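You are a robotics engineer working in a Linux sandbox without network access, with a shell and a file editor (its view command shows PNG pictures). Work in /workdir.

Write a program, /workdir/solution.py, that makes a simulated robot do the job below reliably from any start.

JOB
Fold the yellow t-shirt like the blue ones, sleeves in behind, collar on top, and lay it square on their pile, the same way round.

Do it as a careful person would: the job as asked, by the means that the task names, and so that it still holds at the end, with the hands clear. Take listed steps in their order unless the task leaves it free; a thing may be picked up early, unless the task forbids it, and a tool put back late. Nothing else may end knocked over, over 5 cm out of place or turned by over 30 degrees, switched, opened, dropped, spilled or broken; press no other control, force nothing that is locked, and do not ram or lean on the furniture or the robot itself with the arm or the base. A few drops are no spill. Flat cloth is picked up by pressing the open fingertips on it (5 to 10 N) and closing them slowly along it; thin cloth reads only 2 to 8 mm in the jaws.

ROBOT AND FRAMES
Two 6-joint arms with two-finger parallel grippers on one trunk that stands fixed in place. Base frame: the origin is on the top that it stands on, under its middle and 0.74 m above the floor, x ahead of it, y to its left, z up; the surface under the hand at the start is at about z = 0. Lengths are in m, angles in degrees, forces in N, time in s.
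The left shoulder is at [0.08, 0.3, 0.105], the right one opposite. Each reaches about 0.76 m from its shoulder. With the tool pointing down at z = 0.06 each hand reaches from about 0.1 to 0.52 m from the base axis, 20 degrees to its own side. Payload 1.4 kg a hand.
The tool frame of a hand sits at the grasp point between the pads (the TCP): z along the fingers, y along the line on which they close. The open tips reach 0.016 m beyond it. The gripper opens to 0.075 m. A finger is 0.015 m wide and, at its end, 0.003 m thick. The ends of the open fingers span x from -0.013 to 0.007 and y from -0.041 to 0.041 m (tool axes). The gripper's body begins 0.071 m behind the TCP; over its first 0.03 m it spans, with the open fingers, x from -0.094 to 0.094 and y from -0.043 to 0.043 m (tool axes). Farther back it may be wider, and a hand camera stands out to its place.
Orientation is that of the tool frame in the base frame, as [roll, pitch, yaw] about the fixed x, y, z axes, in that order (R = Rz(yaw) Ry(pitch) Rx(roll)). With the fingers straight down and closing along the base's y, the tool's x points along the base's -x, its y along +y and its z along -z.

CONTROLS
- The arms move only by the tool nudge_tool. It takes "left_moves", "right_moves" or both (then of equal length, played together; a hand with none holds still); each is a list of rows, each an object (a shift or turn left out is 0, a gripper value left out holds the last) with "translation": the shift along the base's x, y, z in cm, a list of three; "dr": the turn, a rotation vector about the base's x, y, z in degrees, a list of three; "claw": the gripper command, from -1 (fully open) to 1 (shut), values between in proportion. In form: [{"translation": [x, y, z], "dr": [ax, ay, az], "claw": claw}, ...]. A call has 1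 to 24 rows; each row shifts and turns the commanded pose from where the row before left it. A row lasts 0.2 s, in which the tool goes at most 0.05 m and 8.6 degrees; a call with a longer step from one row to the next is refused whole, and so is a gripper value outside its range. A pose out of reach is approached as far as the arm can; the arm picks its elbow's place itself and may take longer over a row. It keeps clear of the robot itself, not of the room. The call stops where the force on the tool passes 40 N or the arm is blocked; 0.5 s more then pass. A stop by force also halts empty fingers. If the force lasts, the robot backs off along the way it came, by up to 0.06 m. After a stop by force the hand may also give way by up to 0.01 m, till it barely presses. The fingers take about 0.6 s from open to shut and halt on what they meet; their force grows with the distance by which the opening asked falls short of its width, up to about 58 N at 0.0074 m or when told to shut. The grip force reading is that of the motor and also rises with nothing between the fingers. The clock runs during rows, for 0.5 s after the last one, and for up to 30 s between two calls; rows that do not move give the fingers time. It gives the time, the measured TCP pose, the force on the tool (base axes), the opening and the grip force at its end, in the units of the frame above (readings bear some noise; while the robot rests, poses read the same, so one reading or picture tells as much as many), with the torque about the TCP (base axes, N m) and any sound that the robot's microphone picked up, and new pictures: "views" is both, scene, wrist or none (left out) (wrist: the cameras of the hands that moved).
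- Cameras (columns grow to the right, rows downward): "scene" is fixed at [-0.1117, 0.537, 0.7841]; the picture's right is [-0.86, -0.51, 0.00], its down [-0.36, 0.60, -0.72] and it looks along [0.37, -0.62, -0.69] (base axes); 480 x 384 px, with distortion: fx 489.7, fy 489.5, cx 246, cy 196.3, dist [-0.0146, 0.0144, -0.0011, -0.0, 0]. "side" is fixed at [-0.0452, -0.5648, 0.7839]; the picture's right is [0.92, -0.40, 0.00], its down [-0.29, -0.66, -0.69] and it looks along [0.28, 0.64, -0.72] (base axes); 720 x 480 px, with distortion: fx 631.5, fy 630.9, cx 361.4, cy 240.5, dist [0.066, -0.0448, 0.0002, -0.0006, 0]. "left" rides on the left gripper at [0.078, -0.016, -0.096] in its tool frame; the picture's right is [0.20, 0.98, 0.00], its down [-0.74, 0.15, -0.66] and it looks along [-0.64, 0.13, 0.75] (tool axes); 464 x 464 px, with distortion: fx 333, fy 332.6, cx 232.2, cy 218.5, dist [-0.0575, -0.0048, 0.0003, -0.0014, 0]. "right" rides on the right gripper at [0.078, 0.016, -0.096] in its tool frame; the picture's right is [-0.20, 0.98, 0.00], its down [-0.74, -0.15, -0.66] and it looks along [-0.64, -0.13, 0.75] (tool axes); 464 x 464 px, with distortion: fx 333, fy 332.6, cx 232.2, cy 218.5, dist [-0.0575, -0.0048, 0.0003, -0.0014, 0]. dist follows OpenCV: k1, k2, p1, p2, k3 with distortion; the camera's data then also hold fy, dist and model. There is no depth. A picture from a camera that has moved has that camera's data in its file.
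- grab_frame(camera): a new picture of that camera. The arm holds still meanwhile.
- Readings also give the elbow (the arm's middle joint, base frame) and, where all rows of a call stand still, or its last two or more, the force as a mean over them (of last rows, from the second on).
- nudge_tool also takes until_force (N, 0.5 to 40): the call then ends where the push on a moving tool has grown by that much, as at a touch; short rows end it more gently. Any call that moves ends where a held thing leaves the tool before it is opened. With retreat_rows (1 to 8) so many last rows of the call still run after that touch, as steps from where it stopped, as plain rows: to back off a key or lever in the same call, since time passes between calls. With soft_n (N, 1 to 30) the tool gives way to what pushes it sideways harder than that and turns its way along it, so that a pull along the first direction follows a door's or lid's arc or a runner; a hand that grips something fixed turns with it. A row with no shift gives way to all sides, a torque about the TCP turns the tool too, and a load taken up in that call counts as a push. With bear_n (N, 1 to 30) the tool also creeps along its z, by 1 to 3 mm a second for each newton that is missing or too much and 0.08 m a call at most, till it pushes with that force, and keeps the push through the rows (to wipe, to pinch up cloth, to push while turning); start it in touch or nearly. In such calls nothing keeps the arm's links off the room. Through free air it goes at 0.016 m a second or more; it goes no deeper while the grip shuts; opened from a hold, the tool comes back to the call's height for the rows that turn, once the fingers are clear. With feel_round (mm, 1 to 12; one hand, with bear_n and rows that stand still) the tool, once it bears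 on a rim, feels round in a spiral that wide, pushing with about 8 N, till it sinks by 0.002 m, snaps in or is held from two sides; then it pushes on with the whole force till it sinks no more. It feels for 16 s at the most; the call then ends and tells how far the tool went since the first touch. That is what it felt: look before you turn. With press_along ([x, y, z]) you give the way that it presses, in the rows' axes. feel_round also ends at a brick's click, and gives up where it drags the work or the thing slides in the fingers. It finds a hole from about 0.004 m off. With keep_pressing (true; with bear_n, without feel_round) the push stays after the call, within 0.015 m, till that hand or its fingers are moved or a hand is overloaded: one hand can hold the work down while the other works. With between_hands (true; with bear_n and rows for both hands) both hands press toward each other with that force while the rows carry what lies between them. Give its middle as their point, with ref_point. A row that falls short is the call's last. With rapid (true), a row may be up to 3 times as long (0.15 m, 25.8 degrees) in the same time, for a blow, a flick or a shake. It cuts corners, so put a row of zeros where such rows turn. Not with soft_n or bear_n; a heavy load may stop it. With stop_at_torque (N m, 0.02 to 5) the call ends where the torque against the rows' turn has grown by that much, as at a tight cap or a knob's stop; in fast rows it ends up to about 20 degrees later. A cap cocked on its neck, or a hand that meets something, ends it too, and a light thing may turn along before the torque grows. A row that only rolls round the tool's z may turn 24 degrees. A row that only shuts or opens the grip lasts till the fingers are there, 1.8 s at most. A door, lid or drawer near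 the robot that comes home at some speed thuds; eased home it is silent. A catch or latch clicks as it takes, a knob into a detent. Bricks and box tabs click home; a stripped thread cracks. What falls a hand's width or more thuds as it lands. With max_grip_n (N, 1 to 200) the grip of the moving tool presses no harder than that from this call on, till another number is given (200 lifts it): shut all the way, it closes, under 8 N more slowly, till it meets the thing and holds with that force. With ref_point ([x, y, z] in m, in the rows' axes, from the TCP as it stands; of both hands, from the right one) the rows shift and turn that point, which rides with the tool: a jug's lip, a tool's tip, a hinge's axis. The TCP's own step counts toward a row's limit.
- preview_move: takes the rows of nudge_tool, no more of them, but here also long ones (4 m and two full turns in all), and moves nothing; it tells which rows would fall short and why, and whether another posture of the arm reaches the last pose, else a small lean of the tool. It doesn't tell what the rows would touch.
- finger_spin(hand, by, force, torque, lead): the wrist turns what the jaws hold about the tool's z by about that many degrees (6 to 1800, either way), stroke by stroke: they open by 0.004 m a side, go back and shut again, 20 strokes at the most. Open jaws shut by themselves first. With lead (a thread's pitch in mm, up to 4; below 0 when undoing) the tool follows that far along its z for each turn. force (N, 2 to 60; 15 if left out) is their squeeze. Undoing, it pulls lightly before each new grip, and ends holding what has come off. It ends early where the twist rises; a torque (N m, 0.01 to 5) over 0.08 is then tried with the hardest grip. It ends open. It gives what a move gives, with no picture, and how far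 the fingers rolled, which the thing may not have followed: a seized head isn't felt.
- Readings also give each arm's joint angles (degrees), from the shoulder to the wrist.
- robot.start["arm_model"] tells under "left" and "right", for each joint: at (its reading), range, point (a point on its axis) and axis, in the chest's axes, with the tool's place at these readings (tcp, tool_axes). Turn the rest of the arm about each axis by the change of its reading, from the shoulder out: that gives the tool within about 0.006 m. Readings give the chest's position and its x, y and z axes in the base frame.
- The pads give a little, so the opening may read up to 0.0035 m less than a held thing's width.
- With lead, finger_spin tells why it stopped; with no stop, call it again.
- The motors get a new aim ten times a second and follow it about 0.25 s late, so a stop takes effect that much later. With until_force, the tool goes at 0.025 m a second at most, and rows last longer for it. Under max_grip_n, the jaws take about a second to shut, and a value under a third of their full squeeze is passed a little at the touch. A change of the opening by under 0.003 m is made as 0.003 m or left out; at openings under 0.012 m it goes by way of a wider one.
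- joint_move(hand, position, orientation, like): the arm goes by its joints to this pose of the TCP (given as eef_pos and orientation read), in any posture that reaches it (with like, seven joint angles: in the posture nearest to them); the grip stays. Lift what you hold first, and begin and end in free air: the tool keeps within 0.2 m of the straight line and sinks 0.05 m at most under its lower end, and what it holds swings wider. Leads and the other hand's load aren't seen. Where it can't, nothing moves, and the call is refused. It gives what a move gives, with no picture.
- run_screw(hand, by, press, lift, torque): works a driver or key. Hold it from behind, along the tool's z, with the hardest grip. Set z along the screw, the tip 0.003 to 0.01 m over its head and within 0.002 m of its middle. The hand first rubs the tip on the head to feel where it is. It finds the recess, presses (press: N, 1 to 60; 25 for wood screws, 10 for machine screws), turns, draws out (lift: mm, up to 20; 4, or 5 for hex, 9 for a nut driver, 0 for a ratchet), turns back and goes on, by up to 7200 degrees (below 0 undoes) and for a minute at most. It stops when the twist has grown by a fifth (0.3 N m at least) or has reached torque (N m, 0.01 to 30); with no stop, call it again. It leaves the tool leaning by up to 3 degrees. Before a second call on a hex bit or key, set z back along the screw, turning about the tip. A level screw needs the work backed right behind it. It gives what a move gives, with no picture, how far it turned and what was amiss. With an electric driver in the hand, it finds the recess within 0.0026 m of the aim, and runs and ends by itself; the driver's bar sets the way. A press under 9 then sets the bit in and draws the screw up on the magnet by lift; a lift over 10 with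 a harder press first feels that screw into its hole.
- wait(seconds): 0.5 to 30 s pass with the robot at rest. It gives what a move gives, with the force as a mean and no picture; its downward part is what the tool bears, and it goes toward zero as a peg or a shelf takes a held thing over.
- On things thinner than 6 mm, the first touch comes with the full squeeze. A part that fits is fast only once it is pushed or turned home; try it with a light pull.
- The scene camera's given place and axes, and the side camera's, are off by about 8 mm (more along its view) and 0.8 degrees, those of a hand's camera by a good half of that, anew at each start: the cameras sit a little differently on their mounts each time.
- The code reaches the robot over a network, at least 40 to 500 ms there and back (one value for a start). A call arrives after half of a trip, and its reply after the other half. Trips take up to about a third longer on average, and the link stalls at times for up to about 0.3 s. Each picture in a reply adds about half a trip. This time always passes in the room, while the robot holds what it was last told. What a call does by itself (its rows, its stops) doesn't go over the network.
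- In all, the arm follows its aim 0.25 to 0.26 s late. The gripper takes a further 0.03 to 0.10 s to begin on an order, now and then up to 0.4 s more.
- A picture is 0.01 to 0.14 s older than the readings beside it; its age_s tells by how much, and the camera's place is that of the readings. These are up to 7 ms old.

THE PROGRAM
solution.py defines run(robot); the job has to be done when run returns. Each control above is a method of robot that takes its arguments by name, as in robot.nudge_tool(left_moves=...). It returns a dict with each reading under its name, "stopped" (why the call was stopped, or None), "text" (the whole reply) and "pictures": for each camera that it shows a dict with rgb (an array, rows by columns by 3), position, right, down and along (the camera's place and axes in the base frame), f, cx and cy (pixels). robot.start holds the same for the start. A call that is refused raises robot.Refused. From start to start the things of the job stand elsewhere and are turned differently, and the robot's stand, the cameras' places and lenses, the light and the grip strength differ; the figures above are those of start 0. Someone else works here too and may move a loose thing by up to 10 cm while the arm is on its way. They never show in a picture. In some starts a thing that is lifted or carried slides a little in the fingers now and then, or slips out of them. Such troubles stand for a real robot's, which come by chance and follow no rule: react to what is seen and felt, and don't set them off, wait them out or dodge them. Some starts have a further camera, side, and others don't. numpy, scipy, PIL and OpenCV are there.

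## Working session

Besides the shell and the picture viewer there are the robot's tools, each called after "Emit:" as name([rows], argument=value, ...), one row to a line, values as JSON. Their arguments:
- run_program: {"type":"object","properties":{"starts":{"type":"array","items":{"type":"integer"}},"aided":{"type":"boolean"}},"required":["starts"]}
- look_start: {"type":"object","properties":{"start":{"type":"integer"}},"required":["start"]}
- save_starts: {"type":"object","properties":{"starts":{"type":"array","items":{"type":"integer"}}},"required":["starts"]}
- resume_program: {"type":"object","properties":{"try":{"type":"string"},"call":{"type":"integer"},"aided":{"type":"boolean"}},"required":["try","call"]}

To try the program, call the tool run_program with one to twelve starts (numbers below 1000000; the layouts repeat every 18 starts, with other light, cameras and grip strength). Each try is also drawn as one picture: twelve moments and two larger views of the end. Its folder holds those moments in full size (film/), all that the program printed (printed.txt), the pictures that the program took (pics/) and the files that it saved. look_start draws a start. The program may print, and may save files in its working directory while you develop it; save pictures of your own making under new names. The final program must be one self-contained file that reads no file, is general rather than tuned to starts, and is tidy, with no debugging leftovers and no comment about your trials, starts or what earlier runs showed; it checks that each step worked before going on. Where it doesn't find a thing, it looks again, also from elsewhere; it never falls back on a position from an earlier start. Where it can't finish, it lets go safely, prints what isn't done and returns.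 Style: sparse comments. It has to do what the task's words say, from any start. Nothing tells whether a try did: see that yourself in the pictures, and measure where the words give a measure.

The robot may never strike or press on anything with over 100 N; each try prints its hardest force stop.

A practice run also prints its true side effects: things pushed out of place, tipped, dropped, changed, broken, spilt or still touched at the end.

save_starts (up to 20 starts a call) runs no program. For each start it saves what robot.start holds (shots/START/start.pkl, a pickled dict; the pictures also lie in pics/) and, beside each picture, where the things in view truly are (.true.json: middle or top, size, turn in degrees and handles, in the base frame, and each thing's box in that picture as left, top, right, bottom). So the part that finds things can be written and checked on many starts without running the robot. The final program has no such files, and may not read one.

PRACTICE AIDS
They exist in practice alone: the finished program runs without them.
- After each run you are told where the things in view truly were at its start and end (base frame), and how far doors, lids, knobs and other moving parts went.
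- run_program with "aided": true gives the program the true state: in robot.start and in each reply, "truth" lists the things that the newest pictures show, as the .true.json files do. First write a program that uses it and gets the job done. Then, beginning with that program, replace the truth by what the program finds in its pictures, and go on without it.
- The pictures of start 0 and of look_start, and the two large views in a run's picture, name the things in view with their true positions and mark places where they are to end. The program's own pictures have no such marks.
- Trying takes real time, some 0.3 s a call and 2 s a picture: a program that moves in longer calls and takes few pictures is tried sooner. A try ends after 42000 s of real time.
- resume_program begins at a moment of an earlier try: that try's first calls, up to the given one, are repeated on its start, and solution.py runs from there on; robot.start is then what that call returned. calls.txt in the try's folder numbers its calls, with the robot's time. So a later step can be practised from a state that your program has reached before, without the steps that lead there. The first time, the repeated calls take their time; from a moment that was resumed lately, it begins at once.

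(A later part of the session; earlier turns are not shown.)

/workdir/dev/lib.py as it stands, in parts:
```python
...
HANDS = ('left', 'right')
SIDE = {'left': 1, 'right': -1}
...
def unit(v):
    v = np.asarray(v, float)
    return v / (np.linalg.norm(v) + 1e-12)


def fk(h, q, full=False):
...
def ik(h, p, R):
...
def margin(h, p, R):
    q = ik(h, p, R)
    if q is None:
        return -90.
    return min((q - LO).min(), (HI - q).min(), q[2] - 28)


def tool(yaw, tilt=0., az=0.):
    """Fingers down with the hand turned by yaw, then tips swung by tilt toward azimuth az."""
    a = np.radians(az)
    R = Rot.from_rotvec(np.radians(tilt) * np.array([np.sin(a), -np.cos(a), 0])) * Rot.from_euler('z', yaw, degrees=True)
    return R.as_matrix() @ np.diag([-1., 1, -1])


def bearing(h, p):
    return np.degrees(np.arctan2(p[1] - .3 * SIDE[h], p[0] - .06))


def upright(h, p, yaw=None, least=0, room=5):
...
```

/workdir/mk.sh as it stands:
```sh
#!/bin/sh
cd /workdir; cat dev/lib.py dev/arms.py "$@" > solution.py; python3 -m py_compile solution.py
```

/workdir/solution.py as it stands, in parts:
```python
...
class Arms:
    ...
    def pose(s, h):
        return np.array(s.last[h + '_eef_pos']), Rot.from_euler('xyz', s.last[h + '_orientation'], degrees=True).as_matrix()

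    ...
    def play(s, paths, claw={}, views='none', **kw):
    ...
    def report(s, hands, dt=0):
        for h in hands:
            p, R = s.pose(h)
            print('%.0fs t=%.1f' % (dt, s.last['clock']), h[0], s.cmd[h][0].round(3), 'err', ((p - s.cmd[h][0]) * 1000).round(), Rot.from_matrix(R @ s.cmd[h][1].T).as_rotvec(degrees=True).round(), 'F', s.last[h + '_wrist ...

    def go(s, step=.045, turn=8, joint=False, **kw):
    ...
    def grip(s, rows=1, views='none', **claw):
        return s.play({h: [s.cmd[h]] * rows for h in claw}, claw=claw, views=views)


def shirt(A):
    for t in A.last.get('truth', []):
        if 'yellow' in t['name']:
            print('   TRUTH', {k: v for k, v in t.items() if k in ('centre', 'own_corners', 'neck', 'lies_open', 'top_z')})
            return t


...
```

View /workdir/v/a.png

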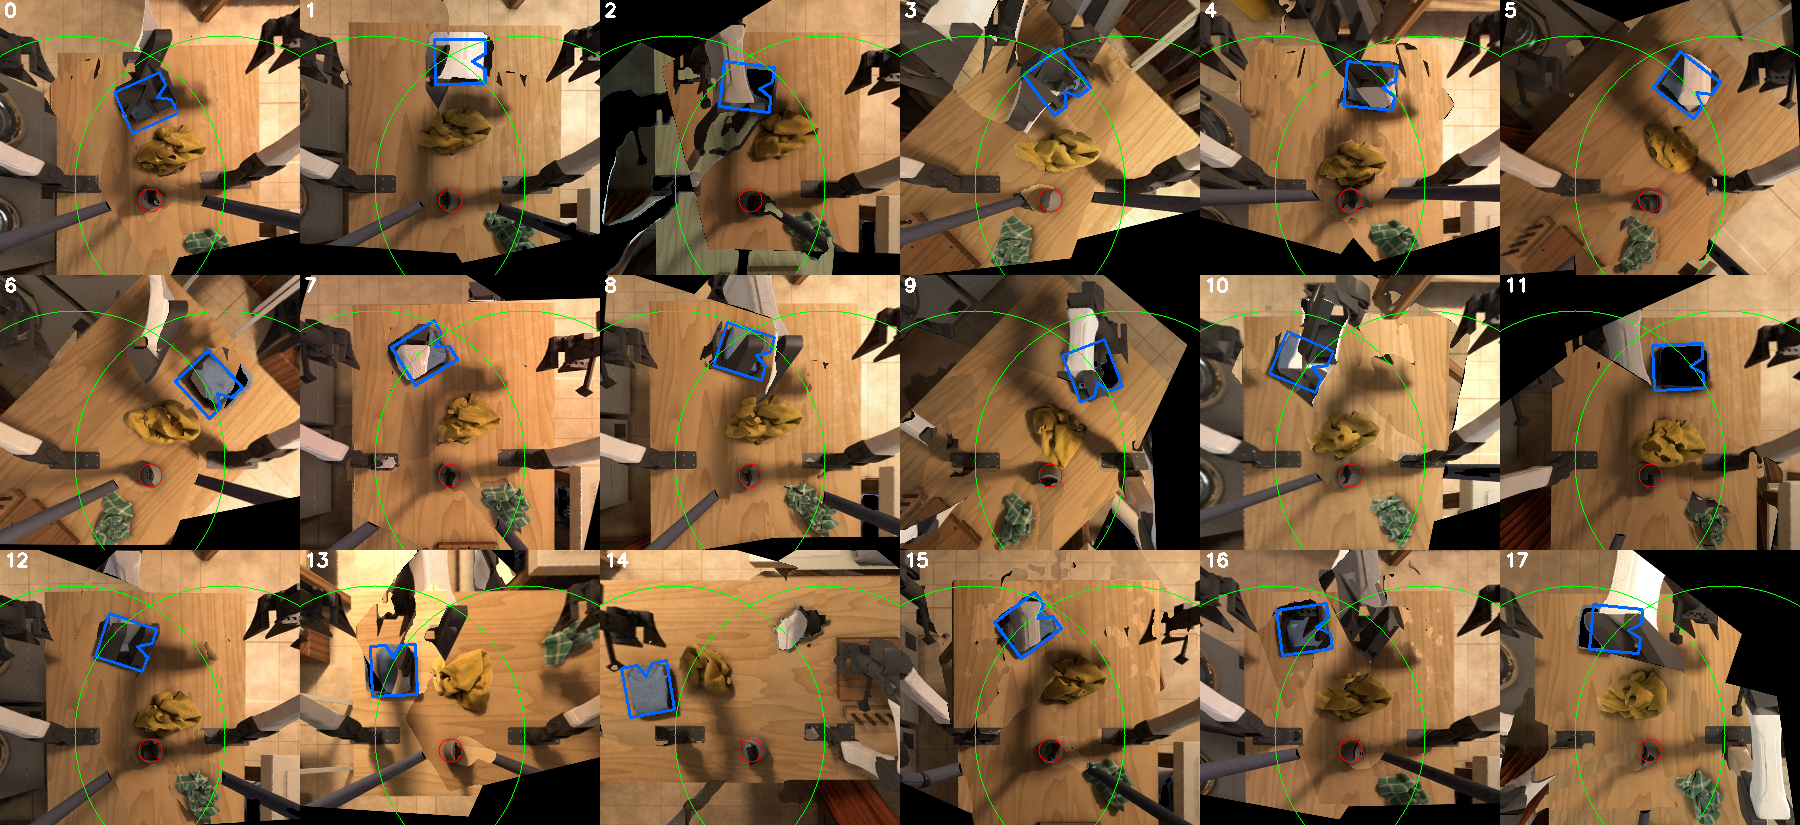

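Emit:
save_starts(starts=[18,19,20,21,22,23,24,25,26,27,28,29,30,31,32,33,34,35,100013,555554])

```text
shots/18: start.pkl, pics/000_scene.true.json, pics/000_right.true.json, pics/000_left.true.json, pics/000_side.true.json
shots/19: start.pkl, pics/000_scene.true.json, pics/000_right.true.json, pics/000_left.true.json, pics/000_side.true.json
shots/20: start.pkl, pics/000_scene.true.json, pics/000_right.true.json, pics/000_left.true.json, pics/000_side.true.json
shots/21: start.pkl, pics/000_scene.true.json, pics/000_right.true.json, pics/000_left.true.json, pics/000_side.true.json
shots/22: start.pkl, pics/000_scene.true.json, pics/000_right.true.json, pics/000_left.true.json, pics/000_side.true.json
shots/23: start.pkl, pics/000_scene.true.json, pics/000_right.true.json, pics/000_left.true.json, pics/000_side.true.json
shots/24: start.pkl, pics/000_scene.true.json, pics/000_right.true.json, pics/000_left.true.json, pics/000_side.true.json
shots/25: start.pkl, pics/000_scene.true.json, pics/000_right.true.json, pics/000_left.true.json, pics/000_side.true.json
shots/26: start.pkl, pics/000_scene.true.json, pics/000_right.true.json, pics/000_left.true.json, pics/000_side.true.json
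shots/27: start.pkl, pics/000_scene.true.json, pics/000_right.true.json, pics/000_left.true.json, pics/000_side.true.json
shots/28: start.pkl, pics/000_scene.true.json, pics/000_right.true.json, pics/000_left.true.json, pics/000_side.true.json
shots/29: start.pkl, pics/000_scene.true.json, pics/000_right.true.json, pics/000_left.true.json, pics/000_side.true.json
shots/30: start.pkl, pics/000_scene.true.json, pics/000_right.true.json, pics/000_left.true.json, pics/000_side.true.json
shots/31: start.pkl, pics/000_scene.true.json, pics/000_right.true.json, pics/000_left.true.json, pics/000_side.true.json
shots/32: start.pkl, pics/000_scene.true.json, pics/000_right.true.json, pics/000_left.true.json, pics/000_side.true.json
shots/33: start.pkl, pics/000_scene.true.json, pics/000_right.true.json, pics/000_left.true.json, pics/000_side.true.json
shots/34: start.pkl, pics/000_scene.true.json, pics/000_right.true.json, pics/000_left.true.json, pics/000_side.true.json
shots/35: start.pkl, pics/000_scene.true.json, pics/000_right.true.json, pics/000_left.true.json, pics/000_side.true.json
shots/100013: start.pkl, pics/000_scene.true.json, pics/000_right.true.json, pics/000_left.true.json, pics/000_side.true.json
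shots/555554: start.pkl, pics/000_scene.true.json, pics/000_right.true.json, pics/000_left.true.json, pics/000_side.true.json
```

```bash
cd /workdir; python3 - <<'EOF'
import sys,json; sys.path.insert(0,'/workdir/dev')
from lib import *
rs=np.arange(.15,.73,.05); print('    ',' '.join('%7.2f'%r for r in rs))
for z in (0.02,.06,.1,.15,.2,.25,.3,.35,.4,.45,.5,.55,.6):
    row=[]
    for r in rs:
        ok=[t for t in range(-60,130,2) if margin('left',np.array([.06+r,.3,z]),tool(0,t,0))>4]
        row.append('      -' if not ok else '%3d:%3d'%(min(ok),max(ok)))
    print('%4.2f'%z,' '.join(row))
for i in list(range(18,36))+[100013,555554]:
    s=pickle.load(open(f'shots/{i}/start.pkl','rb'))
    T=json.load(open(f'shots/{i}/pics/000_scene.true.json'))['things']
    print(i,i%18,[(c,np.round(p['position'],2).tolist()) for c,p in s['pictures'].items() if c in('scene','side')],[ (t['centre'],t.get('lies_open')) for t in T][:2])
EOF
```

```text
        0.15    0.20    0.25    0.30    0.35    0.40    0.45    0.50    0.55    0.60    0.65    0.70
0.02 -52: 48 -42: 50 -32: 54 -24: 64 -16: 78 -10: 80   0: 84  10: 88  22: 92  34: 98  44:104  58:116
0.06 -38: 52 -30: 62 -24: 64 -18: 70 -12: 82  -4: 86   4: 88  14: 92  26: 96  36:100  48:106  60:118
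0.10 -22: 56 -18: 68 -14: 74 -10: 78  -4: 88   2: 92   8: 94  18: 96  30:100  40:104  50:110  64:120
0.15   0: 64  -2: 74  -2: 86   0: 88   4: 96  10:100  16:100  24:102  34:106  44:110  56:116  68:126
0.20  18: 72  12: 82  10: 98  12:100  14:108  18:106  24:108  32:108  42:112  52:114  62:120  74:128
0.25  32: 74  26: 92  22:110  22:112  24:116  26:114  32:114  40:114  48:118  58:120  68:126  80:128
0.30  44: 74  36:102  34:122  32:126  34:124  36:122  42:120  50:122  58:124  66:126  76:128  88:128
0.35  52: 74  48:118  44:128  42:128  42:128  46:128  52:128  58:128  66:128  74:128  84:128  98:128
0.40  62: 74  56:128  54:128  52:128  52:128  56:128  62:128  68:128  74:128  82:128  94:128 110:128
0.45  70: 74  66:128  64:128  62:128  64:128  68:128  72:128  78:128  84:128  92:128 104:128       -
0.50       -  76:128  74:128  74:128  76:128  80:128  84:128  88:128  96:128 104:128 120:128       -
0.55       -  86:128  86:128  86:128  88:128  90:128  94:128 100:128 106:128 118:128       -       -
0.60       -  98:128  98:128  98:128 100:128 102:128 106:128 112:128 122:128       -       -       -
18 0 [('scene', [0.71, -0.04, 0.82]), ('side', [-0.05, 0.6, 0.75])] [([0.173, -0.074, 0.028], 0.23), ([0.388, 0.016, 0.03], None)]
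19 1 [('scene', [0.07, -0.47, 0.85]), ('side', [0.31, 0.46, 0.86])] [([0.259, -0.016, 0.028], 0.23), ([0.554, -0.04, 0.03], None)]
20 2 [('scene', [-0.27, -0.46, 0.67]), ('side', [-0.16, 0.9, 0.84])] [([0.267, -0.117, 0.028], 0.23), ([0.451, 0.012, 0.03], None)]
21 3 [('scene', [0.13, -0.52, 0.82]), ('side', [-0.01, 0.72, 1.08])] [([0.187, -0.018, 0.028], 0.23), ([0.472, -0.034, 0.01], None)]
22 4 [('scene', [0.13, -0.58, 0.79]), ('side', [-0.1, 0.78, 1.03])] [([0.136, -0.003, 0.028], 0.23), ([0.456, -0.081, 0.03], None)]
23 5 [('scene', [0.03, 0.59, 0.71]), ('side', [-0.07, -0.45, 0.76])] [([0.206, -0.076, 0.028], 0.23), ([0.46, -0.148, 0.03], None)]
24 6 [('scene', [0.02, 0.51, 0.79]), ('side', [-0.06, -0.51, 0.73])] [([0.195, -0.039, 0.028], 0.23), ([0.362, -0.235, 0.03], None)]
25 7 [('scene', [-0.34, -0.71, 0.94]), ('side', [-0.13, 0.55, 0.7])] [([0.216, -0.072, 0.028], 0.23), ([0.487, 0.101, 0.03], None)]
26 8 [('scene', [-0.36, -0.43, 0.6]), ('side', [0.78, -0.07, 0.75])] [([0.214, -0.042, 0.028], 0.23), ([0.494, 0.023, 0.03], None)]
27 9 [('scene', [0.01, -0.55, 0.73]), ('side', [-0.08, 0.51, 0.72])] [([0.178, -0.029, 0.028], 0.23), ([0.417, -0.171, 0.03], None)]
28 10 [('scene', [-0.3, -0.5, 0.67]), ('side', [0.15, 0.51, 0.85])] [([0.152, 0.023, 0.028], 0.23), ([0.451, 0.195, 0.03], None)]
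29 11 [('scene', [0.16, 0.59, 0.77]), ('side', [0.19, -0.72, 1.13])] [([0.131, -0.071, 0.028], 0.23), ([0.433, -0.113, 0.03], None)]
30 12 [('scene', [-0.12, 0.58, 0.71]), ('side', [-0.05, -0.66, 0.64])] [([0.138, -0.062, 0.028], 0.23), ([0.429, 0.096, 0.03], None)]
31 13 [('scene', [-0.24, 0.74, 0.97]), ('side', [-0.38, -0.35, 0.63])] [([0.279, -0.036, 0.028], 0.23), ([0.319, 0.223, 0.03], None)]
32 14 [('scene', [-0.35, 0.25, 0.65]), ('side', [0.24, -0.52, 0.79])] [([0.322, 0.182, 0.028], 0.23), ([0.491, -0.176, 0.019], 0.24)]
33 15 [('scene', [-0.37, -0.73, 0.9]), ('side', [-0.13, 0.56, 0.69])] [([0.275, -0.087, 0.028], 0.23), ([0.497, 0.088, 0.03], None)]
34 16 [('scene', [-0.15, -0.56, 0.72]), ('side', [-0.39, 0.72, 0.94])] [([0.208, 0.01, 0.028], 0.23), ([0.482, 0.182, 0.03], None)]
35 17 [('scene', [-0.05, -0.9, 0.92]), ('side', [-0.16, 0.52, 0.75])] [([0.223, 0.044, 0.028], 0.23), ([0.483, 0.136, 0.03], None)]
100013 5 [('scene', [-0.17, -0.56, 1.1]), ('side', [0.09, 0.48, 0.83])] [([0.206, -0.076, 0.028], 0.23), ([0.46, -0.148, 0.03], None)]
555554 2 [('scene', [-0.17, -0.38, 0.81]), ('side', [-0.01, 0.48, 0.81])] [([0.267, -0.117, 0.028], 0.23), ([0.451, 0.012, 0.03], None)]
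```

```bash
cd /workdir; cat >> dev/lib.py <<'EOF'


def level(h, p, closing=None, room=5, prefer=0, slack=0):
    """Pose whose jaws close along a level line (azimuth `closing`), as upright as the arm allows."""
    p = np.asarray(p, float)
    b = bearing(h, p)
    base = b if closing is None else b + (closing + 90 - b + 90) % 180 - 90
    best = None
    for dy in sorted(range(-slack, slack + 1, 10), key=abs):
        for flip in (0, 180):
            for tilt in range(-60, 121, 3):
                cost = abs(tilt - prefer) + .5 * abs(dy) + flip * .1
                if best is not None and cost >= best[0]:
                    continue
                R = tool(base + dy + flip, tilt, base + dy + flip)
                if margin(h, p, R) > room:
                    best = cost, R
    return None if best is None else (p, best[1])
EOF
cat > dev/e3.py <<'EOF'


def V(*a):
    return np.array(a, float)


def park(A, views=('scene', 'side')):
    A.go(joint=True, **{h: fk(h, [-35, -40, 125, 45, 90, 0]) for h in HANDS}, views='scene')
    if 'side' in A.r.start['pictures']:
        A.r.grab_frame(camera='side')
    return shirt(A)


def pinch(A, pts, slow=4, opening=.05, z=.006):
    c = 1 - 2 * opening / .075
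    low = {h: level(h, V(p[0], p[1], z + (p[2] if p[2] > .03 else 0)), cl, slack=90) for h, (p, cl) in pts.items()}
    up = {}
    for h, (p, R) in low.items():
        up[h] = (p + V(0, 0, .09), R) if margin(h, p + V(0, 0, .09), R) > 3 else (p - .09 * R[:, 2], R)
    A.go(joint=True, claw={h: c for h in pts}, **up)
    A.go(step=.03, **low)
    rows = {h + '_moves': [dict(claw=float(x)) for x in np.linspace(c, 1, slow + 1)[1:]] for h in pts}
    A.last = A.r.nudge_tool(**rows, views='wrist'); A.report(pts)
    A.go(**up)


def sweep(A, paths, **kw):
    """paths: hand -> list of points; the tool leans as little as it can."""
    out = {h: [] for h in paths}
    cur = dict(A.cmd)
    for i in range(len(next(iter(paths.values())))):
        goal = {h: (V(*paths[h][i]), upright(h, V(*paths[h][i]), room=8)) for h in paths}
        n = 1
        for h in paths:
            n = max(n, np.linalg.norm(goal[h][0] - cur[h][0]) / .045, np.degrees(Rot.from_matrix(goal[h][1] @ cur[h][1].T).magnitude()) / 8)
        n = int(np.ceil(n))
        for h in paths:
            (p0, R0), (p, R) = cur[h], goal[h]
            w = Rot.from_matrix(R @ R0.T).as_rotvec()
            out[h] += [(p0 + (p - p0) * t, Rot.from_rotvec(w * t).as_matrix() @ R0) for t in np.arange(1, n + 1) / n]
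            cur[h] = goal[h]
    A.play(out, **kw)


def line(a, b, step=.044):
    a, b = V(*a), V(*b)
    n = max(1, int(np.ceil(np.linalg.norm(a - b) / step)))
    return [a + (b - a) * t for t in np.arange(1, n + 1) / n]


def release(A, hands):
    A.grip(**{h: -.2 for h in hands})
    A.go(**{h: (A.cmd[h][0] + V(0, 0, .08), None) for h in hands})


def spread(A, d, drop, xe=.17, yc=0):
    top = min(drop + .06, .5)
    xs = min(xe + drop + .05, .52)
    mid0 = (A.cmd['left'][0] + A.cmd['right'][0]) / 2
    half0 = (A.cmd['left'][0] - A.cmd['right'][0]) / 2
    mids = line(mid0, (.3, yc, top))
    halves = [half0 + (V(0, d / 2, 0) - half0) * (i + 1) / len(mids) for i in range(len(mids))]
    sweep(A, {h: [m + SIDE[h] * k for m, k in zip(mids, halves)] for h in HANDS}, views='both'); shirt(A)
    mids = line((.3, yc, top), (xs, yc, top)) + line((xs, yc, top), (xs, yc, drop)) + line((xs, yc, drop), (xe + .05, yc, .05)) + line((xe + .05, yc, .05), (xe, yc, .03))
    sweep(A, {h: [m + V(0, SIDE[h] * d / 2, 0) for m in mids] for h in HANDS})
    release(A, HANDS)


def inward(t, p, d=.02):
    v = unit(np.r_[(V(*t['centre']) - p)[:2], 0])
    return V(*p) + d * v, np.degrees(np.arctan2(v[1], v[0])) + 90


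def run(robot):
    t00 = time.time()
    start = int(os.getcwd().split('start')[-1])
    A = Arms(robot)
    T = {t['name']: t for t in robot.start['truth']}
    y = np.array(T['yellow t-shirt']['centre']); n = np.array(T['yellow t-shirt']['neck']) - y
    a = np.arctan2(n[1], n[0]); H = Rot.from_euler('z', a).as_matrix()
    g = H @ [.085, .045, 0] + [y[0], y[1], 0]
    pinch(A, {'right': (g, np.degrees(a) + 90)})
    sweep(A, {'right': line(A.cmd['right'][0], (.22, .05, .3)) + line((.22, .05, .3), (.22, .2, .5)) + line((.22, .2, .5), (.22, .2, .42)) + line((.22, .2, .42), (.25, -.2, .05)) + line((.25, -.2, .05), (.25, -.23, .03))})
    release(A, ['right'])
    t = park(A)
    plan = {0: [(2, 0, .45, .32), (2, 3, .42, .40), (0, 1, .25, .40)], 1: [(2, 3, .42, .40), (0, 1, .25, .40)], 2: [(0, 1, .25, .40), (2, 3, .42, .40)]}[start % 3]
    for i, j, d, drop in plan:
        P = sorted([V(*t['own_corners'][i]), V(*t['own_corners'][j])], key=lambda p: -p[1])
        pinch(A, {h: inward(t, p) for h, p in zip(HANDS, P)}, slow=1 if start % 2 else 5)
        spread(A, d - .02, drop)
        t = park(A)
    print('real', time.time() - t00, time.ctime(t00))
EOF
./mk.sh dev/e3.py
cat > dev/fake.py <<'EOF'
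"""Kinematic stand-in for the robot, to catch crashes and unreachable rows before a slow try."""
import sys, pickle, json, numpy as np
from scipy.spatial.transform import Rotation as Rot
sys.path.insert(0,'/workdir/dev')
import lib
class Fake:
    class Refused(Exception): pass
    def __init__(s,start,truth=None):
        s.start=pickle.load(open(f'/workdir/shots/{start}/start.pkl','rb'))
        T={}
        for c in ('side','scene'):
            for t in json.load(open(f'/workdir/shots/{start}/pics/000_{c}.true.json'))['things']: T[(t['name'],tuple(t['centre']))]=t
        s.start['truth']=list(T.values()); s.st=dict(s.start); s.n=0
        s.pose={h:(np.array(s.st[h+'_eef_pos']),Rot.from_euler('xyz',s.st[h+'_orientation'],degrees=True).as_matrix()) for h in lib.HANDS}
    def nudge_tool(s,views='none',rapid=False,**kw):
        s.n+=1; k=3 if rapid else 1
        for h in lib.HANDS:
            rows=kw.get(h+'_moves')
            if not rows: continue
            assert len(rows)<=24
            p,R=s.pose[h]
            for i,r in enumerate(rows):
                d=np.array(r.get('translation',[0,0,0]))/100; w=np.array(r.get('dr',[0,0,0]))
                assert np.linalg.norm(d)<=.05*k and np.linalg.norm(w)<=8.6*k,(d,w)
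                p=p+d; R=Rot.from_rotvec(w,degrees=True).as_matrix()@R
                if lib.margin(h,p,R)<0: print('FAKE: unreachable',s.n,h,i,p.round(3),lib.ik(h,p,R))
                if 'claw' in r: s.st[h+'_opening']=max(.003,(1-r['claw'])*.0375)
            s.pose[h]=p,R; n=len(rows)
            s.st[h+'_eef_pos']=p.tolist(); s.st[h+'_orientation']=Rot.from_matrix(R).as_euler('xyz',degrees=True).tolist()
        s.st['clock']+=.2*n+.9
        return dict(s.st)
    def grab_frame(s,camera): return dict(s.st)
if __name__=='__main__':
    import os, importlib.util
    for st in sys.argv[1:]:
        os.makedirs(f'/tmp/f_start{st}',exist_ok=True); os.chdir(f'/tmp/f_start{st}')
        sp=importlib.util.spec_from_file_location('sol','/workdir/solution.py'); m=importlib.util.module_from_spec(sp); sp.loader.exec_module(m)
        f=Fake(int(st)); m.run(f); print('START',st,'clock',f.st['clock'])
EOF
python3 dev/fake.py 14 10 16 17 12 15 7 8 1 | grep -E "FAKE|!!|START|Error" | head -40
```

```text
!! margin right -7.084258429134945
FAKE: unreachable 10 right 19 [0.31  0.112 0.112] [58.52762528 54.83088126 25.87213483 85.97241861 93.31624149 15.84255501]
FAKE: unreachable 10 right 20 [0.277 0.135 0.094] [63.20400654 59.57242532 20.91574157 88.02103954 93.48205356 16.63468276]
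!! margin right -7.084258429135357
FAKE: unreachable 13 right 1 [0.277 0.135 0.094] [63.20400654 59.57242532 20.91574157 88.02103954 93.48205356 16.63468276]Traceback (most recent call last):
  File "/workdir/dev/fake.py", line 38, in <module>
    f=Fake(int(st)); m.run(f); print('START',st,'clock',f.st['clock'])
                     ~~~~~^^^
  File "/workdir/solution.py", line 312, in run
    pinch(A, {h: inward(t, p) for h, p in zip(HANDS, P)}, slow=1 if start % 2 else 5)
    ~~~~~^^^^^^^^^^^^^^^^^^^^^^^^^^^^^^^^^^^^^^^^^^^^^^^^^^^^^^^^^^^^^^^^^^^^^^^^^^^^
  File "/workdir/solution.py", line 243, in pinch
    A.go(joint=True, claw={h: c for h in pts}, **up)
    ~~~~^^^^^^^^^^^^^^^^^^^^^^^^^^^^^^^^^^^^^^^^^^^^
  File "/workdir/solution.py", line 202, in go
    paths[h] = [fk(h, q0 + (q1 - q0) * t) for t in ts]
                            ~~~^~~~
TypeError: unsupported operand type(s) for -: 'NoneType' and 'float'
```

```bash
cd /workdir; python3 - <<'EOF'
import re
s=open('dev/e3.py').read()
s=s.replace("""        up[h] = (p + V(0, 0, .09), R) if margin(h, p + V(0, 0, .09), R) > 3 else (p - .09 * R[:, 2], R)
""","""        q = p + V(0, 0, .09)
        up[h] = q, next(T for T in (tool(0, t, bearing(h, q)) @ tool(0).T @ R for t in range(0, 60, 2)) if margin(h, q, T) > 5)
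""")
open('dev/e3.py','w').write(s)
EOF
./mk.sh dev/e3.py; python3 dev/fake.py 14 10 16 17 12 15 7 8 1 | grep -E "FAKE|!!|START|Error" | head -40
```

```text
FAKE: unreachable 24 right 0 [0.333 0.174 0.098] [50.48535484 59.28161603 27.78414353 80.84533606 72.77777661 97.16019972]
FAKE: unreachable 24 right 1 [0.333 0.172 0.101] None
FAKE: unreachable 24 right 2 [0.333 0.169 0.103] None
FAKE: unreachable 24 right 3 [0.333 0.167 0.106] None
FAKE: unreachable 24 right 4 [0.333 0.164 0.108] None
FAKE: unreachable 24 right 5 [0.332 0.162 0.111] None
FAKE: unreachable 24 right 6 [0.332 0.159 0.113] None
FAKE: unreachable 24 right 7 [0.332 0.157 0.115] None
FAKE: unreachable 24 right 8 [0.332 0.154 0.118] None
FAKE: unreachable 24 right 9 [0.331 0.152 0.12 ] None
FAKE: unreachable 24 right 10 [0.331 0.149 0.123] None
FAKE: unreachable 24 right 11 [0.331 0.147 0.125] None
FAKE: unreachable 24 right 12 [0.331 0.144 0.128] None
START 14 clock 83.6
START 10 clock 81.29999999999998
START 16 clock 78.8
START 17 clock 78.2
START 12 clock 105.99999999999999
START 15 clock 100.49999999999999
START 7 clock 80.89999999999999
START 8 clock 77.99999999999999
START 1 clock 77.19999999999999
```

```bash
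cd /workdir; python3 - <<'EOF'
s=open('dev/e3.py').read()
a=s.index('def sweep'); b=s.index('def line')
s=s[:a]+'''def sweep(A, paths, **kw):
    out = {h: [] for h in paths}
    cur = dict(A.cmd)
    for i in range(len(next(iter(paths.values())))):
        goal = {h: (V(*paths[h][i]), upright(h, V(*paths[h][i]), room=8)) for h in paths}
        q = {h: (ik(h, *cur[h]), ik(h, *goal[h])) for h in paths}
        for n in range(1, 60):
            seg = {h: [fk(h, a + (b - a) * t) for t in np.arange(n + 1) / n] for h, (a, b) in q.items()}
            if all(np.linalg.norm(p - p0) < .048 and np.degrees(Rot.from_matrix(R @ R0.T).magnitude()) < 8.4 for v in seg.values() for (p0, R0), (p, R) in zip(v, v[1:])):
                break
        for h in paths:
            out[h] += seg[h][1:]
            cur[h] = goal[h]
    A.play(out, **kw)


'''+s[b:]
open('dev/e3.py','w').write(s)
EOF
./mk.sh dev/e3.py; python3 dev/fake.py 14 10 16 17 12 15 7 8 1 13 3 5| grep -E "FAKE|!!|START|Error" | head -40
```

```text
START 14 clock 78.39999999999999
START 10 clock 75.39999999999999
START 16 clock 73.3
START 17 clock 72.5
START 12 clock 99.1
START 15 clock 94.49999999999999
START 7 clock 76.1
START 8 clock 73.6
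START 1 clock 70.1
START 13 clock 71.8
START 3 clock 96.19999999999997
START 5 clock 78.0
```

Emit:
run_program(starts=[14,10,16,17,12,15,7,8,1,13,3,5], aided=true)

```text
start 14: the program ran to its end; ended at 82 s after 32 calls; force stops 0; side effects: none; picture: runs/006_start14/film.png
truly, at the start (base frame, m): yellow t-shirt middle [0.322, 0.182, 0.028], its own corners (two of the hem, then the upper outer ends) [[0.276, 0.134, 0.002], [0.265, 0.2, 0.002], [0.28, 0.255, 0.001], [0.352, 0.169, 0.001]], the middle of its top edge [0.313, 0.254, 0.02], 23% lying open; green napkin middle [0.491, -0.176, 0.019], its own corners [[0.504, -0.172, 0.001], [0.531, -0.29, 0.026], [0.556, -0.22, 0.032], [0.392, -0.092, 0.001]], 24% lying open; napkin holder middle [0.32, -0.45, 0.009], turned -90.0 degrees; folded blue t-shirt middle [0.243, 0.407, 0.03], turned -80.0 degrees; folded blue t-shirt middle [0.248, 0.416, 0.01], turned -83.0 degrees; turned post middle [0.143, -0.381, 0.042], turned -90.0 degrees; turned post middle [0.143, -0.427, 0.042], turned -90.0 degrees; drilled post block middle [0.143, -0.45, 0.011], turned -90.0 degrees; turned post middle [0.143, -0.473, 0.042], turned -90.0 degrees; turned post middle [0.143, -0.519, 0.042], turned -90.0 degrees
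truly, at the end (base frame, m): yellow t-shirt middle [0.322, 0.185, 0.026], its own corners (two of the hem, then the upper outer ends) [[0.276, 0.134, 0.002], [0.264, 0.2, 0.002], [0.28, 0.256, 0.001], [0.352, 0.169, 0.001]], the middle of its top edge [0.312, 0.259, 0.015], 24% lying open; folded blue t-shirt middle [0.243, 0.407, 0.03], turned -80.0 degrees; folded blue t-shirt middle [0.248, 0.416, 0.01], turned -83.0 degrees; turned post middle [0.143, -0.427, 0.042], turned -90.0 degrees; turned post middle [0.143, -0.473, 0.042], turned -90.0 degrees; napkin holder middle [0.32, -0.45, 0.009], turned -90.0 degrees; turned post middle [0.143, -0.381, 0.042], turned -90.0 degrees; turned post middle [0.143, -0.519, 0.042], turned -90.0 degrees; drilled post block middle [0.143, -0.45, 0.011], turned -90.0 degrees; green napkin middle [0.491, -0.176, 0.019], its own corners [[0.504, -0.172, 0.001], [0.531, -0.29, 0.026], [0.556, -0.22, 0.032], [0.392, -0.092, 0.001]], 24% lying open
err [-1. -0. -5.] [-1.  1.  0.] F [-0.7, -0.5, 0.9] op 0.0 37.1
4s t=59.8 l [0.29  0.239 0.096] err [ 3. 18.  5.] [-1. -4.  7.] F [0.0, 1.2, -0.2] op 0.0 38.9
4s t=59.8 r [0.334 0.178 0.096] err [ 32. -38.  20.] [ 0. -4.  1.] F [-4.7, -5.3, -2.7] op 0.0 37.1
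!! None ['left hand out of reach, approached as far as the arm can: row 1 (row 1: the arm would meet the other arm; short by 0.01 m and 5.0 degrees)', 'right hand out of reach, approached as far as the arm can: row 1 (row 1: the arm would meet the other arm; short by 0.022 m and 2.0 degrees)']
15s t=65.9 l [0.297 0.223 0.316] err [ 2. -2. -2.] [ 0.  0. -0.] F [2.1, -1.4, 2.2] op 0.0 38.1
15s t=65.9 r [ 0.326 -0.064  0.322] err [-1.  3. -8.] [-1.  0. -0.] F [2.2, 2.2, 3.6] op 0.0 36.2
9s t=68.5 l [0.3  0.2  0.46] err [ 0. -1. -0.] [ 0. -0. -0.] F [0.6, 2.5, -4.4] op 0.0 38.3
9s t=68.5 r [ 0.3  -0.2   0.46] err [-0.  6. -6.] [-0.  1.  0.] F [-0.3, 0.6, 2.8] op 0.0 37.1
   TRUTH {'centre': [0.322, 0.185, 0.026], 'top_z': 0.079, 'own_corners': [[0.276, 0.134, 0.002], [0.264, 0.2, 0.002], [0.28, 0.256, 0.001], [0.352, 0.169, 0.001]], 'lies_open': 0.24, 'neck': [0.312, 0.259, 0.015]}
15s t=74.9 l [0.17 0.2  0.03] err [15. -1.  7.] [0. 0. 4.] F [3.3, -1.4, -0.2] op 0.0 38.9
15s t=74.9 r [ 0.17 -0.2   0.03] err [12.  1.  1.] [-1.  0. -4.] F [-1.1, -1.7, -0.5] op 0.0 36.9
!! None ["left hand out of reach, approached as far as the arm can: row 23 (row 23: the arm would meet the robot's body; short by 0.015 m and 3.0 degrees)", "right hand out of reach, approached as far as the arm can: row 23 (row 23: the arm would meet the robot's body; short by 0.015 m and 3.0 degrees)"]
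4s t=76.5 l [0.185 0.199 0.037] err [-1.  0. -0.] [-0. -0. -0.] F [2.2, -1.8, 0.3] op 0.0453 0.0
4s t=76.5 r [ 0.182 -0.199  0.031] err [-1.  1.  0.] [ 0. -0.  0.] F [1.5, 0.6, -0.4] op 0.0456 0.0
3s t=77.8 l [0.185 0.199 0.117] err [-1.  1. -6.] [-0.  0. -0.] F [0.6, 0.7, -2.1] op 0.0453 0.1
3s t=77.8 r [ 0.182 -0.199  0.111] err [-1. -1. -4.] [-0.  0.  0.] F [-0.7, 0.1, -2.6] op 0.0456 0.1
9s t=81.2 l [0.261 0.44  0.2  ] err [-0. -3. -0.] [ 1.  0. -1.] F [1.0, -0.3, 0.4] op 0.0453 0.1
9s t=81.2 r [ 0.261 -0.44   0.2  ] err [-1.  1. -1.] [-0.  0.  0.] F [1.0, 1.1, 0.7] op 0.0456 0.0
   TRUTH {'centre': [0.322, 0.185, 0.026], 'top_z': 0.079, 'own_corners': [[0.276, 0.134, 0.002], [0.264, 0.2, 0.002], [0.28, 0.256, 0.001], [0.352, 0.169, 0.001]], 'lies_open': 0.24, 'neck': [0.312, 0.259, 0.015]}
real 300.31503772735596 Tue Dec 29 02:04:35 2026

start 10: the program ran to its end; ended at 98 s after 30 calls; force stops 0; side effects: none; picture: runs/006_start10/film.png
truly, at the start (base frame, m): yellow t-shirt middle [0.152, 0.023, 0.028], its own corners (two of the hem, then the upper outer ends) [[0.121, 0.083, 0.002], [0.187, 0.073, 0.002], [0.235, 0.041, 0.001], [0.131, -0.001, 0.001]], the middle of its top edge [0.224, 0.01, 0.02], 23% lying open; folded blue t-shirt middle [0.451, 0.195, 0.03], turned 157.0 degrees; folded blue t-shirt middle [0.453, 0.193, 0.01], turned 154.0 degrees
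truly, at the end (base frame, m): yellow t-shirt middle [0.397, -0.129, 0.019], its own corners (two of the hem, then the upper outer ends) [[0.344, -0.22, 0.009], [0.196, -0.127, 0.033], [0.422, -0.2, 0.013], [0.576, -0.101, 0.015]], the middle of its top edge [0.452, -0.133, 0.002], 37% lying open; folded blue t-shirt middle [0.432, 0.201, 0.03], turned 169.0 degrees; folded blue t-shirt middle [0.451, 0.194, 0.01], turned 155.0 degrees
22], [0.178, 0.192, 0.004]], 'lies_open': 0.63, 'neck': [0.262, -0.02, 0.006]}
7s t=72.2 l [0.421 0.073 0.096] err [-3. 20. -1.] [-0.  0. -1.] F [-2.1, 1.8, -1.2] op 0.0506 0.1
7s t=72.2 r [ 0.39  -0.155  0.096] err [-1. -7.  1.] [1. 0. 0.] F [-5.1, -1.6, -2.3] op 0.0506 0.0
10s t=73.6 l [0.421 0.073 0.006] err [-2. 19. 41.] [-1. -1. -0.] F [3.7, -0.8, 19.8] op 0.0506 0.1
10s t=73.6 r [ 0.39  -0.155  0.006] err [-2. -6. 12.] [1. 1. 0.] F [0.3, -0.1, 7.3] op 0.0502 0.1
0s t=81.1 l [0.421 0.073 0.006] err [-5. 21. 42.] [-1. -1. -1.] F [0.1, 1.4, 18.3] op 0.0 43.1
0s t=81.1 r [ 0.39  -0.155  0.006] err [ 2. -3. 12.] [ 2. -0.  0.] F [0.5, -0.1, 5.5] op 0.0029 17.0
15s t=82.4 l [0.421 0.073 0.096] err [-5. 21.  3.] [-0.  1. -0.] F [-6.3, 4.6, -3.7] op 0.0 43.2
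15s t=82.4 r [ 0.39  -0.155  0.096] err [-4. -5. -9.] [1. 2. 0.] F [-2.5, -2.1, -2.6] op 0.0026 17.2
48s t=86.5 l [0.3   0.115 0.46 ] err [ -1.  21. -11.] [2. 2. 1.] F [-0.2, 0.8, -5.7] op 0.0 43.2
48s t=86.5 r [ 0.3   -0.115  0.46 ] err [-2. -8. -7.] [-2.  2. -1.] F [-0.5, -2.9, -4.9] op 0.0026 16.4
   TRUTH {'centre': [0.301, -0.125, 0.197], 'top_z': 0.463, 'own_corners': [[0.4, -0.178, 0.221], [0.305, -0.117, 0.458], [0.355, -0.169, 0.158], [0.319, -0.05, 0.012]], 'lies_open': 0.16, 'neck': [0.279, -0.179, 0.092]}
79s t=92.1 l [0.17  0.115 0.03 ] err [33. 20. 12.] [2. 0. 9.] F [3.4, -1.9, 1.7] op 0.0 43.5
79s t=92.1 r [ 0.17  -0.115  0.03 ] err [25. -7.  7.] [-2.  0. -5.] F [2.6, 2.5, 0.6] op 0.0026 16.5
!! None ['left hand out of reach, approached as far as the arm can: row 23 (row 23: the arm would meet the other arm; short by 0.016 m and 3.0 degrees)']
11s t=93.4 l [0.204 0.135 0.042] err [-0.  0.  0.] [ 0. -0. -0.] F [2.4, -1.6, 0.2] op 0.0451 0.0
11s t=93.4 r [ 0.195 -0.122  0.037] err [-1. -1. -1.] [-0. -0.  0.] F [1.1, 0.1, 0.4] op 0.0448 0.0
8s t=94.5 l [0.204 0.135 0.122] err [-0.  1. -5.] [ 0. -0. -0.] F [-0.5, 1.2, -2.7] op 0.0451 0.0
8s t=94.5 r [ 0.195 -0.122  0.117] err [-1.  1. -5.] [-0. -0.  1.] F [2.8, 0.6, -0.6] op 0.0448 0.1
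10s t=97.8 l [0.261 0.44  0.2  ] err [ 3. -2.  1.] [ 1.  0. -1.] F [0.7, 0.1, 1.2] op 0.0451 0.2
10s t=97.8 r [ 0.261 -0.44   0.2  ] err [-4.  1. -1.] [-0.  0.  0.] F [0.6, 1.4, 0.9] op 0.0448 0.0
   TRUTH {'centre': [0.397, -0.129, 0.019], 'top_z': 0.048, 'own_corners': [[0.344, -0.22, 0.009], [0.196, -0.127, 0.033], [0.422, -0.2, 0.013], [0.576, -0.101, 0.015]], 'lies_open': 0.37, 'neck': [0.452, -0.133, 0.002]}
real 1600.0971856117249 Tue Dec 29 02:03:57 2026

start 16: the program ran to its end; ended at 84 s after 30 calls; force stops 0; side effects: none; picture: runs/006_start16/film.png
truly, at the start (base frame, m): yellow t-shirt middle [0.208, 0.01, 0.028], its own corners (two of the hem, then the upper outer ends) [[0.187, 0.074, 0.002], [0.25, 0.053, 0.002], [0.293, 0.014, 0.001], [0.183, -0.01, 0.001]], the middle of its top edge [0.277, -0.014, 0.02], 23% lying open; folded blue t-shirt middle [0.482, 0.182, 0.03], turned -172.0 degrees; folded blue t-shirt middle [0.491, 0.177, 0.01], turned -175.0 degrees
truly, at the end (base frame, m): yellow t-shirt middle [0.351, -0.202, 0.016], its own corners (two of the hem, then the upper outer ends) [[0.487, -0.174, 0.002], [0.4, -0.218, 0.002], [0.137, -0.208, 0.02], [0.48, -0.118, 0.013]], the middle of its top edge [0.314, -0.201, 0.035], 33% lying open; folded blue t-shirt middle [0.482, 0.182, 0.03], turned -172.0 degrees; folded blue t-shirt middle [0.491, 0.177, 0.01], turned -175.0 degrees
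4, -1.1, 0.4] op 0.0497 0.0
!! None ['right hand out of reach, approached as far as the arm can: row 1 (row 1: the arm would meet the other arm; short by 0.017 m and 1.0 degrees)']
0s t=67.6 l [ 0.489 -0.144  0.104] err [ 0. -2. -7.] [0. 0. 0.] F [1.6, -2.1, 1.4] op 0.0 42.6
0s t=67.6 r [ 0.381 -0.225  0.103] err [-1.  1. -3.] [-0.  1.  0.] F [-1.5, -0.3, -0.7] op 0.0 44.5
2s t=68.6 l [ 0.467 -0.178  0.096] err [21. 32.  1.] [2. 1. 2.] F [1.2, -2.1, 0.8] op 0.0 42.2
2s t=68.6 r [ 0.381 -0.212  0.096] err [ -0. -13.   4.] [ 0. -2. -0.] F [-2.0, -1.3, -1.0] op 0.0 44.8
!! None ['left hand out of reach, approached as far as the arm can: row 1 (row 1: the arm would meet the other arm; short by 0.042 m and 2.0 degrees)', 'right hand out of reach, approached as far as the arm can: row 1 (row 1: the arm would meet the other arm; short by 0.015 m and 3.0 degrees)']
13s t=73.8 l [0.3   0.115 0.46 ] err [-4.  1. -5.] [ 1.  0. -0.] F [-0.9, 0.1, -0.5] op 0.0 42.5
13s t=73.8 r [ 0.3   -0.115  0.46 ] err [ 2.  1. -8.] [-0.  1. -0.] F [0.0, -2.3, -5.5] op 0.0 44.6
   TRUTH {'centre': [0.351, -0.202, 0.016], 'top_z': 0.047, 'own_corners': [[0.487, -0.174, 0.002], [0.4, -0.218, 0.002], [0.137, -0.208, 0.02], [0.48, -0.118, 0.013]], 'lies_open': 0.33, 'neck': [0.314, -0.201, 0.035]}
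10s t=78.9 l [0.17  0.115 0.03 ] err [87.  0. 57.] [ 0.  0. 17.] F [2.2, -2.2, 1.1] op 0.0 42.5
10s t=78.9 r [ 0.17  -0.115  0.03 ] err [80.  1. 49.] [ -1.  -0. -15.] F [3.5, 3.8, 1.2] op 0.0 44.5
!! None ['left hand out of reach, approached as far as the arm can: row 21 (row 21: the arm would meet the other arm; short by 0.016 m and 1.0 degrees)']
2s t=80.0 l [0.257 0.115 0.087] err [-0.  0. -0.] [ 0.  0. -0.] F [0.9, -1.8, 0.5] op 0.0447 0.0
2s t=80.0 r [ 0.25  -0.114  0.079] err [-2. -1. -1.] [-0.  0.  0.] F [0.8, 0.4, 0.9] op 0.0453 0.1
2s t=81.0 l [0.257 0.115 0.167] err [ 1. -3. -3.] [-0. -0. -0.] F [-2.6, 1.4, -2.6] op 0.0447 0.1
2s t=81.0 r [ 0.25  -0.114  0.159] err [ 0. -0. -7.] [-0.  0. -0.] F [-1.8, -3.0, -3.2] op 0.0453 0.0
7s t=84.2 l [0.261 0.44  0.2  ] err [ 1. -2.  4.] [ 1.  0. -1.] F [1.0, -0.1, 2.2] op 0.0447 0.2
7s t=84.2 r [ 0.261 -0.44   0.2  ] err [ 1. -0.  0.] [ 0. -0. -0.] F [0.5, -2.3, 2.6] op 0.0453 0.0
   TRUTH {'centre': [0.351, -0.202, 0.016], 'top_z': 0.047, 'own_corners': [[0.487, -0.174, 0.002], [0.4, -0.218, 0.002], [0.137, -0.208, 0.02], [0.48, -0.118, 0.013]], 'lies_open': 0.33, 'neck': [0.314, -0.201, 0.035]}
real 1100.9049758911133 Tue Dec 29 02:03:57 2026

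start 17: the program ran to its end; ended at 81 s after 30 calls; force stops 0; side effects: none; picture: runs/006_start17/film.png
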